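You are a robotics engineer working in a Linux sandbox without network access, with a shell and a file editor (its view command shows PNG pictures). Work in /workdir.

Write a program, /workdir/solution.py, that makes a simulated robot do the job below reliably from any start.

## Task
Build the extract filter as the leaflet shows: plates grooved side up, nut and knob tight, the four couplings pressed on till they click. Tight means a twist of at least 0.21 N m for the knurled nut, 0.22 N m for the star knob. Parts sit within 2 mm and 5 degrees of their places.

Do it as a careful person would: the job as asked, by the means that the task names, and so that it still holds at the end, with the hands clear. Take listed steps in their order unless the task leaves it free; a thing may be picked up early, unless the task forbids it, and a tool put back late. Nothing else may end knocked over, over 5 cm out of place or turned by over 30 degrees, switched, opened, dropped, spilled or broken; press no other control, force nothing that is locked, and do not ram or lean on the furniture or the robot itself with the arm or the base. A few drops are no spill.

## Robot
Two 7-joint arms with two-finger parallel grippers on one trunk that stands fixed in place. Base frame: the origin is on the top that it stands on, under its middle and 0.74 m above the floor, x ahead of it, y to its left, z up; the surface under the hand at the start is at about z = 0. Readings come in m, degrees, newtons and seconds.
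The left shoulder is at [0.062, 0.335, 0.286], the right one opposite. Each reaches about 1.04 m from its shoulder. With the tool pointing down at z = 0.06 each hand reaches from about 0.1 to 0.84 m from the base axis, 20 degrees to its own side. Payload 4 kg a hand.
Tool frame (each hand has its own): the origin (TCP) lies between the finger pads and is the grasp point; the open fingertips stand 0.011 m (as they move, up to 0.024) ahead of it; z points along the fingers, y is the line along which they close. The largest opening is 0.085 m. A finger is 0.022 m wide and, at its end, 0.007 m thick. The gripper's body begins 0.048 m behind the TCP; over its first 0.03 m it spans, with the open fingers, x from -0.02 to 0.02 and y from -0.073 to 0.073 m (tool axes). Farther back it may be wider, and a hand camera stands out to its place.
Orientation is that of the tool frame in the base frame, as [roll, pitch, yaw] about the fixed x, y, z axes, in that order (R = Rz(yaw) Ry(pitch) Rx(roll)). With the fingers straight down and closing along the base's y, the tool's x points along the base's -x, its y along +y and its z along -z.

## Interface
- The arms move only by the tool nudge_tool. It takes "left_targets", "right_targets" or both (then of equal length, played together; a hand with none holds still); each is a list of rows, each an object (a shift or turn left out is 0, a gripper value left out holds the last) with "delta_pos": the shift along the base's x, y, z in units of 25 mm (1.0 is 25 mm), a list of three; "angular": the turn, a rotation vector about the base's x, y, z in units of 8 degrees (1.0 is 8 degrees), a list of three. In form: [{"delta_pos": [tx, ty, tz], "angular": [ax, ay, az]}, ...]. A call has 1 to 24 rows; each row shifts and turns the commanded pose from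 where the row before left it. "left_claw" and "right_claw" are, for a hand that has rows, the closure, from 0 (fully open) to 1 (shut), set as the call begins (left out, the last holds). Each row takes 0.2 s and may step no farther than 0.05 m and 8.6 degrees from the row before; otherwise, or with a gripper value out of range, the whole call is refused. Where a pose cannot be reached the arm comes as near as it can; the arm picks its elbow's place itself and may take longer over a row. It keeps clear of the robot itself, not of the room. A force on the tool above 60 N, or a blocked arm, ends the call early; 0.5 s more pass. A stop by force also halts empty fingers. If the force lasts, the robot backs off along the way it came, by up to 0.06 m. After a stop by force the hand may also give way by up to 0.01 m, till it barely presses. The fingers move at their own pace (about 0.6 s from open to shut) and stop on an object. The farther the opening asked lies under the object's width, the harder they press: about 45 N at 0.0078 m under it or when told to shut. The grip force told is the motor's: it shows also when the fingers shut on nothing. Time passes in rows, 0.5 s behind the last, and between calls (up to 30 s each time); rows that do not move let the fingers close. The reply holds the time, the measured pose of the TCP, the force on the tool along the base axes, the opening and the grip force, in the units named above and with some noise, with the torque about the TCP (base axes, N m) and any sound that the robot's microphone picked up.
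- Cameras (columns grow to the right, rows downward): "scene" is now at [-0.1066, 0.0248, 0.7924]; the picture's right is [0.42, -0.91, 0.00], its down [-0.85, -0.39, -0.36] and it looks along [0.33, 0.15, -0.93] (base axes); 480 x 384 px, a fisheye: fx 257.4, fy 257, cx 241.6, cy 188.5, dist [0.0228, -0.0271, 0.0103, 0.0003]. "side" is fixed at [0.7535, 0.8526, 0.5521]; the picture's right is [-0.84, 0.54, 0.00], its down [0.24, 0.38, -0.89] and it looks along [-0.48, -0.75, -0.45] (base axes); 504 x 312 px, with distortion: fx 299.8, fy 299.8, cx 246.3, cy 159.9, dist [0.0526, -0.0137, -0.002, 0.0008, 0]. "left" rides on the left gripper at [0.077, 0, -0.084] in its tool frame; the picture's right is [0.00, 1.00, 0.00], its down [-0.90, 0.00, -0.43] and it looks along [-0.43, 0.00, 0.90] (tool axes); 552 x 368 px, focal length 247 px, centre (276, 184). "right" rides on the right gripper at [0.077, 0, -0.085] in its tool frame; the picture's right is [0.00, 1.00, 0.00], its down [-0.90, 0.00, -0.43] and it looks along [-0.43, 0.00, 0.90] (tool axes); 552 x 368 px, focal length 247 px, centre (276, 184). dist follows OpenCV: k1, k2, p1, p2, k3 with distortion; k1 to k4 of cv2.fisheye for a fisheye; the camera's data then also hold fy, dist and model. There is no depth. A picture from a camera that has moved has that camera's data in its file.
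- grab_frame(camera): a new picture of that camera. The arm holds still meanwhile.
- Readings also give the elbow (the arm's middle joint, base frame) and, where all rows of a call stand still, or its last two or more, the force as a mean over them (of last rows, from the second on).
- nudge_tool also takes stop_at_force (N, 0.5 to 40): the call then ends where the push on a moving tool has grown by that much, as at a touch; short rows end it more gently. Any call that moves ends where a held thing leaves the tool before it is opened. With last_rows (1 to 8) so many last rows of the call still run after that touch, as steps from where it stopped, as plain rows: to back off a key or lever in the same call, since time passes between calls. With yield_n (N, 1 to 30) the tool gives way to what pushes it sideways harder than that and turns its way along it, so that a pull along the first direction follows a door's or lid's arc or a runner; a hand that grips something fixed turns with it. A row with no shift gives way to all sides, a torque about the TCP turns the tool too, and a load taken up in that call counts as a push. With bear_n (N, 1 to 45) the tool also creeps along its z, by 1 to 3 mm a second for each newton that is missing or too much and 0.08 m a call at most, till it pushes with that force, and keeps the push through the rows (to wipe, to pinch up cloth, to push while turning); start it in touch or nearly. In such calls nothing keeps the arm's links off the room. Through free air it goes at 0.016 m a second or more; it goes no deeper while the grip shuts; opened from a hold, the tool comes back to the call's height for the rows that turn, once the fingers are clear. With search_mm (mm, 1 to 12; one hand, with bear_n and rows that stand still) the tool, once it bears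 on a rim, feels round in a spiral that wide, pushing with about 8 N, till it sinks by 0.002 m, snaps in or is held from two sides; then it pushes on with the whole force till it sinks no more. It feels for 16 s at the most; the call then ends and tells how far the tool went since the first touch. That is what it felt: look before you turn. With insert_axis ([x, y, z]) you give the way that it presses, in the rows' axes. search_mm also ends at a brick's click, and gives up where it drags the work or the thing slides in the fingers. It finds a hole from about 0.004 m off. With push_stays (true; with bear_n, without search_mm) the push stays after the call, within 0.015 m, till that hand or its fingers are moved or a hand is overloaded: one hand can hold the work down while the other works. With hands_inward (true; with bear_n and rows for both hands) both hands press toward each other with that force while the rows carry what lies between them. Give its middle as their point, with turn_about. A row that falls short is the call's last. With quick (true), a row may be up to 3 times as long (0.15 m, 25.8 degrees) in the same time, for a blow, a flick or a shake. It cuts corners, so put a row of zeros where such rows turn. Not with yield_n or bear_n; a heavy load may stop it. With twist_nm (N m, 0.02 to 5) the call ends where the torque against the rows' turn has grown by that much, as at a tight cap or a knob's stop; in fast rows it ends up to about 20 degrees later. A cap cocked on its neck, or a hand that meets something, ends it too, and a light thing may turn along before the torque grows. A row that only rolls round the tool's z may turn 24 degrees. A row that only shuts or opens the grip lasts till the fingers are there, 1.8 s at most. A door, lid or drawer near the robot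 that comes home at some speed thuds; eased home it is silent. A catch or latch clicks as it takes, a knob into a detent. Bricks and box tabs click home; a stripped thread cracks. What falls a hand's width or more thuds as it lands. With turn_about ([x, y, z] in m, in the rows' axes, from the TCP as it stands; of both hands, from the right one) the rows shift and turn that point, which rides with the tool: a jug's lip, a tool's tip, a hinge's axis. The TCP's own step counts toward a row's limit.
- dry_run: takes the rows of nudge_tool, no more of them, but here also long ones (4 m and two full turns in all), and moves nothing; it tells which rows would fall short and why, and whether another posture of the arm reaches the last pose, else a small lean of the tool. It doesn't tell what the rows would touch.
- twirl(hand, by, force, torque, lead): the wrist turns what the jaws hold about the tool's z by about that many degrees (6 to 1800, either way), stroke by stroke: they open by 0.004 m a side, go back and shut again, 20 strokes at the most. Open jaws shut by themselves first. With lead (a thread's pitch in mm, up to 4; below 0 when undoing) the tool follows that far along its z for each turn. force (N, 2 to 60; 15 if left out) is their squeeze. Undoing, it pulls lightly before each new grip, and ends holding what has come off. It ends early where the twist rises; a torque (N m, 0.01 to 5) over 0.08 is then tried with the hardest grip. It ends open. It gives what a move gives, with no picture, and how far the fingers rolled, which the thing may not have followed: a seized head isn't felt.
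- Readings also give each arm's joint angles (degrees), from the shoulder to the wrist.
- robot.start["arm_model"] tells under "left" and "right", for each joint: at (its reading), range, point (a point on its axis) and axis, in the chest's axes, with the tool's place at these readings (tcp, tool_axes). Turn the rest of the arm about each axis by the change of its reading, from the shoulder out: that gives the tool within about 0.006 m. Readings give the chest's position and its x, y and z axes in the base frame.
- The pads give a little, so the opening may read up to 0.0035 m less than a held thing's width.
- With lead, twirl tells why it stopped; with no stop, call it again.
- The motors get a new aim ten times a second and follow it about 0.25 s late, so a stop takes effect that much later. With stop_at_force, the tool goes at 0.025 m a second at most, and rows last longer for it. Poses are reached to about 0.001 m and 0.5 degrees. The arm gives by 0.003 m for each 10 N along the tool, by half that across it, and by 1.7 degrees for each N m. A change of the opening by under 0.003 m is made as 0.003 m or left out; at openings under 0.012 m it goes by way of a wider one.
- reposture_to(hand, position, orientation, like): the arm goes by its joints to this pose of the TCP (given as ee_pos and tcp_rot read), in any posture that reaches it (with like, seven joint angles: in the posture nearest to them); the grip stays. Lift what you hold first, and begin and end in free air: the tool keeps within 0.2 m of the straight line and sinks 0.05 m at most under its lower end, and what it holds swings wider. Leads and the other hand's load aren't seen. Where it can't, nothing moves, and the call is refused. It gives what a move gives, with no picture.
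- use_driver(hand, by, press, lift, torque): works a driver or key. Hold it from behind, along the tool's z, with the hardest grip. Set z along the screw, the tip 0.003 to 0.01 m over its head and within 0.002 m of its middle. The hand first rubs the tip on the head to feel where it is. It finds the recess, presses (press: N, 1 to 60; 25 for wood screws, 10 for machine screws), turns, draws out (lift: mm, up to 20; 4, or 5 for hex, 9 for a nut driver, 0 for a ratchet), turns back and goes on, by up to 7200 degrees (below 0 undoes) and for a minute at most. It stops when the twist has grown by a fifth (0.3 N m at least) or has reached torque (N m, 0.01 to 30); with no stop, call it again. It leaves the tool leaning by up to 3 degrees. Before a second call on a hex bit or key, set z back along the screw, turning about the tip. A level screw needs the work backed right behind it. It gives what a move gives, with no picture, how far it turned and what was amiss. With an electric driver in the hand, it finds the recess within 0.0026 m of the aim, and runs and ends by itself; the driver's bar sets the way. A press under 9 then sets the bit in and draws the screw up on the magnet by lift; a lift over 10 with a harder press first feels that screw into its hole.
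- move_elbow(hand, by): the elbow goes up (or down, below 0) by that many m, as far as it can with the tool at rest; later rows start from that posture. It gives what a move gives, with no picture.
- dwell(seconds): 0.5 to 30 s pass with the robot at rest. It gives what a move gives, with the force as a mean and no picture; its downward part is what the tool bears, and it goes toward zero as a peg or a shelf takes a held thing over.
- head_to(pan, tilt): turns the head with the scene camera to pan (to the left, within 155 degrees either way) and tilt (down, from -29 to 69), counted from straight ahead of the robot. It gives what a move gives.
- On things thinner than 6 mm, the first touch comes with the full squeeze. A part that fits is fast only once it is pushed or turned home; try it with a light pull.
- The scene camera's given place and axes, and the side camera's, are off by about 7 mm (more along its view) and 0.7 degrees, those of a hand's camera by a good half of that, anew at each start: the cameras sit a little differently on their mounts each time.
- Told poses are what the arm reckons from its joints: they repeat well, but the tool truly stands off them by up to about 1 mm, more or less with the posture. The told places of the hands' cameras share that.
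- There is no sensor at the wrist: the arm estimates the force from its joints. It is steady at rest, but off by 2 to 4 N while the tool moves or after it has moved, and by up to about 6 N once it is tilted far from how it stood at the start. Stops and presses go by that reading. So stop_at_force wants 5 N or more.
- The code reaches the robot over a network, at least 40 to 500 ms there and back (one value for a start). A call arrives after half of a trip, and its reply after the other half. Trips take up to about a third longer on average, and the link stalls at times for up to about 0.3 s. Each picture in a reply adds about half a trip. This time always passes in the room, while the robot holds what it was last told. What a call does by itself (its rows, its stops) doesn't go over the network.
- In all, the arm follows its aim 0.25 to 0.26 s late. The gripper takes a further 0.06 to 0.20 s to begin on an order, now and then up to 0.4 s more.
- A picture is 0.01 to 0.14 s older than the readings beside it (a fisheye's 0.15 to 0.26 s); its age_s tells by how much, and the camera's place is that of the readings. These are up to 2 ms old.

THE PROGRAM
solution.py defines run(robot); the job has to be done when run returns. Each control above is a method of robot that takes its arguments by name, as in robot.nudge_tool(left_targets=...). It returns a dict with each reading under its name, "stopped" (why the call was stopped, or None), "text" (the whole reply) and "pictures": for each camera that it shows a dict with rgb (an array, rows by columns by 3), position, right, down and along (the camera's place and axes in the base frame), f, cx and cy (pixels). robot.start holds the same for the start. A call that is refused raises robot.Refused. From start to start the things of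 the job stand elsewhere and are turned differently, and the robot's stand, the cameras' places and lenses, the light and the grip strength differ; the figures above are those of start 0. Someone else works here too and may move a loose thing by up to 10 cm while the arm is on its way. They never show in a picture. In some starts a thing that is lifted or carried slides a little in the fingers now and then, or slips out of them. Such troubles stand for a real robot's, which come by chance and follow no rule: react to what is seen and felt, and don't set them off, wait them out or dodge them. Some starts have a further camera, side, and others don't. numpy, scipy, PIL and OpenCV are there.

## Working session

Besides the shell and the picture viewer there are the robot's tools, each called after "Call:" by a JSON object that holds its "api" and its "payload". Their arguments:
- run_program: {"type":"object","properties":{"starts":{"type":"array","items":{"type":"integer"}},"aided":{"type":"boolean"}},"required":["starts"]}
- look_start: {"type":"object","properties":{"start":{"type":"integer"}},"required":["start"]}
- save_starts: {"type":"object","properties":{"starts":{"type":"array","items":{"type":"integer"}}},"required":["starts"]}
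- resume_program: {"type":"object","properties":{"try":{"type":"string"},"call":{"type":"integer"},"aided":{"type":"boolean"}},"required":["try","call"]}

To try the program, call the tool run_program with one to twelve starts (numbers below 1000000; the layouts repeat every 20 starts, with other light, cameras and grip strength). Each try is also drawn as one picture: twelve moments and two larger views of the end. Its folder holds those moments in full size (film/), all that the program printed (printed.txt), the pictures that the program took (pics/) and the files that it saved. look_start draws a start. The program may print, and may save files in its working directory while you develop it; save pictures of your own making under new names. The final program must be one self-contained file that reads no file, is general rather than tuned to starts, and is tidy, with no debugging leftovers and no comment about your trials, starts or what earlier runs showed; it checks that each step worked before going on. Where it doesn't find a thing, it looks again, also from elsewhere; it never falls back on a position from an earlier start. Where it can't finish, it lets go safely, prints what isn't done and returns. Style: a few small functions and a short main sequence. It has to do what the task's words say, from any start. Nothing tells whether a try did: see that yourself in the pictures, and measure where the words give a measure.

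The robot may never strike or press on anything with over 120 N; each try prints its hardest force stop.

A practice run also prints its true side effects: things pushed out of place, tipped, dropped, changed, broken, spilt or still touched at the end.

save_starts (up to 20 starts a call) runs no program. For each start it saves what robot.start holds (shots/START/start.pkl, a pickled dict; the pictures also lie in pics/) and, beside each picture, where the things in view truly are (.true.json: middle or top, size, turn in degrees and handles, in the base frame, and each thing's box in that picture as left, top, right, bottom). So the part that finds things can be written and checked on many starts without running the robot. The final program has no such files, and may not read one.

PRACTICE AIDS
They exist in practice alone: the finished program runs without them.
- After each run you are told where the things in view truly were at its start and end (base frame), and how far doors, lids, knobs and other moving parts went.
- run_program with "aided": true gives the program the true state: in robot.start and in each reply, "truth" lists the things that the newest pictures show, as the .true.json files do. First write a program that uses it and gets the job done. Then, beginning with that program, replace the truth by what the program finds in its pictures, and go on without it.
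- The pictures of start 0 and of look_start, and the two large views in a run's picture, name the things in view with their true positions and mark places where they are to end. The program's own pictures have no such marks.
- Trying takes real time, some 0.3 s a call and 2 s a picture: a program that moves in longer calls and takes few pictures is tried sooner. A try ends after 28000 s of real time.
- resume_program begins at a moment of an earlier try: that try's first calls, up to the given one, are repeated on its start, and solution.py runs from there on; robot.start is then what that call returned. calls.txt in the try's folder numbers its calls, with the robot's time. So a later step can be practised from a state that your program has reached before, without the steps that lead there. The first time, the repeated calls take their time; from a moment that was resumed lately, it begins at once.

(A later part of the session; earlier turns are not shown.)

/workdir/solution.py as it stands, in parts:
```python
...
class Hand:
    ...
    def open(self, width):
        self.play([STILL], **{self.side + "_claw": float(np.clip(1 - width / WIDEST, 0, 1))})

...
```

View /workdir/tmp/chk.png

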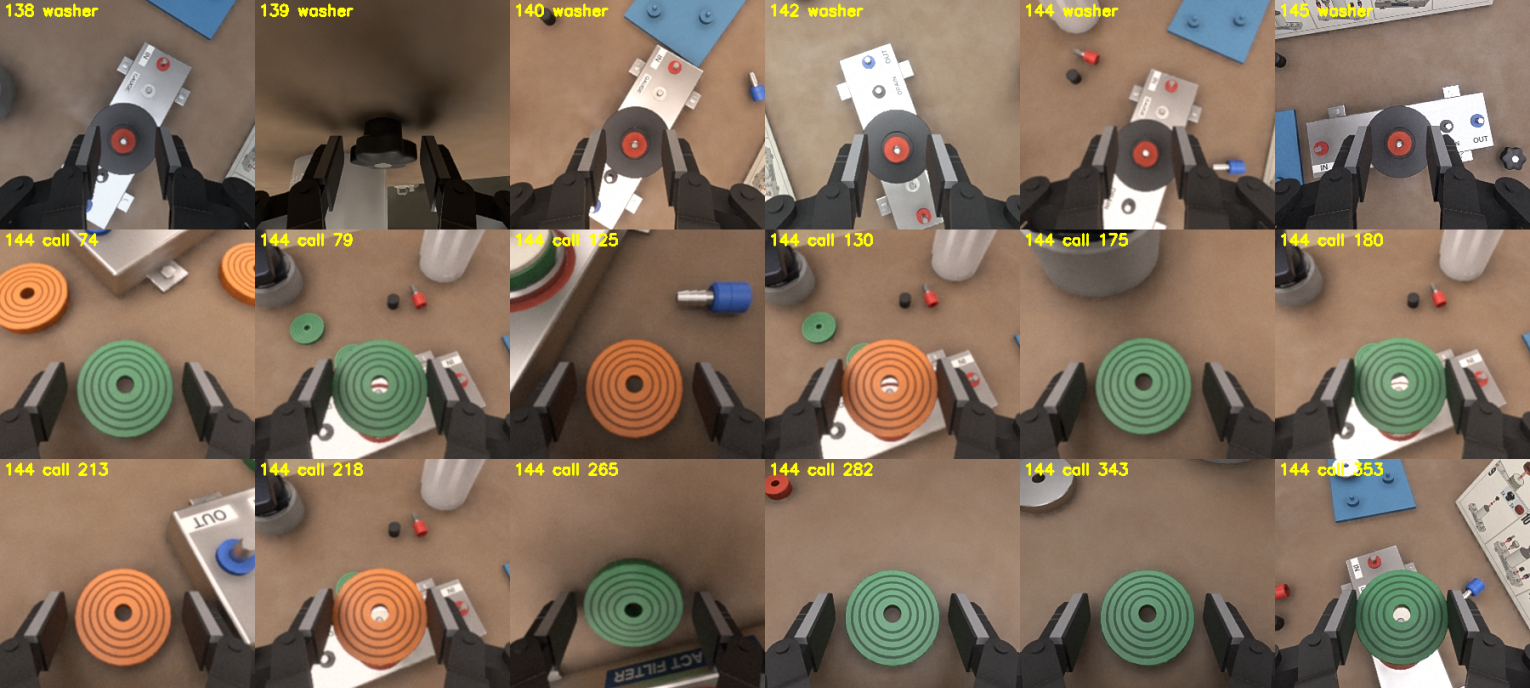

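```bash
cd /workdir && python3 - <<'E'
import cv2,glob,numpy as np
d='runs/040_start139'; C=[l.split() for l in open(d+'/calls.txt')]
g=[int(c[0]) for c in C if c[3]=='grab_frame']; tw=[int(c[0]) for c in C if c[3]=='twirl']
fs=[f for f in sorted(glob.glob(d+'/pics/*.png')) if '/000_' not in f]; P=dict(zip(g[-len(fs):],fs))
first=[b for a,b in zip(tw,tw[1:]) if b-a>10][0]
ks=[[k for k in P if k<tw[0]][-1],[k for k in P if k<first][-6],[k for k in P if k<first][-1]]
cv2.imwrite('tmp/chk.png',np.hstack([cv2.imread(P[k]) for k in ks]))
E
cmp solution.py tmp/final_040.py && echo unchanged
```

```text
unchanged
```

View /workdir/tmp/chk.png

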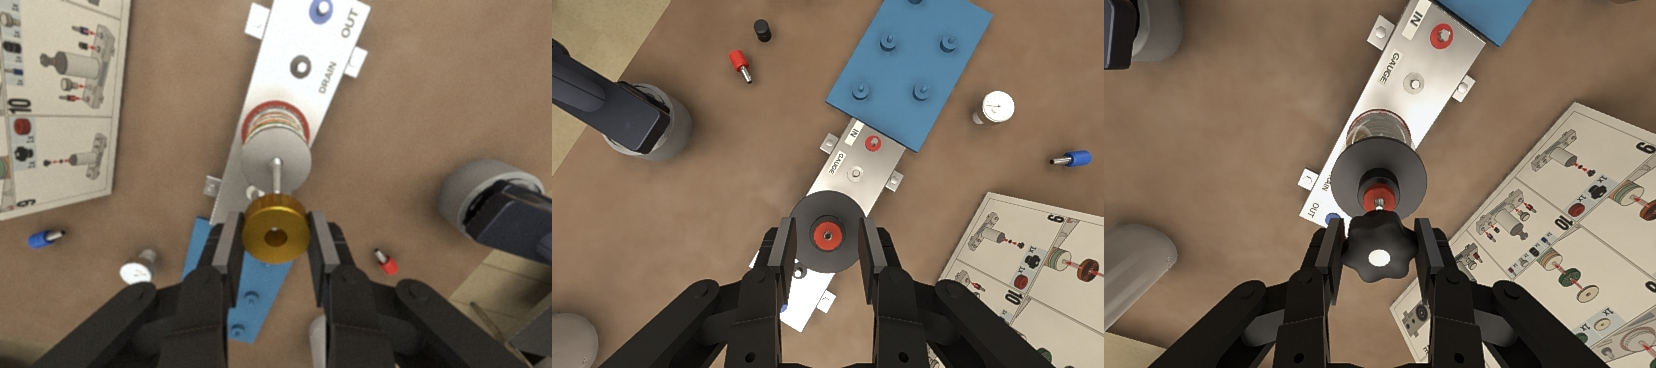

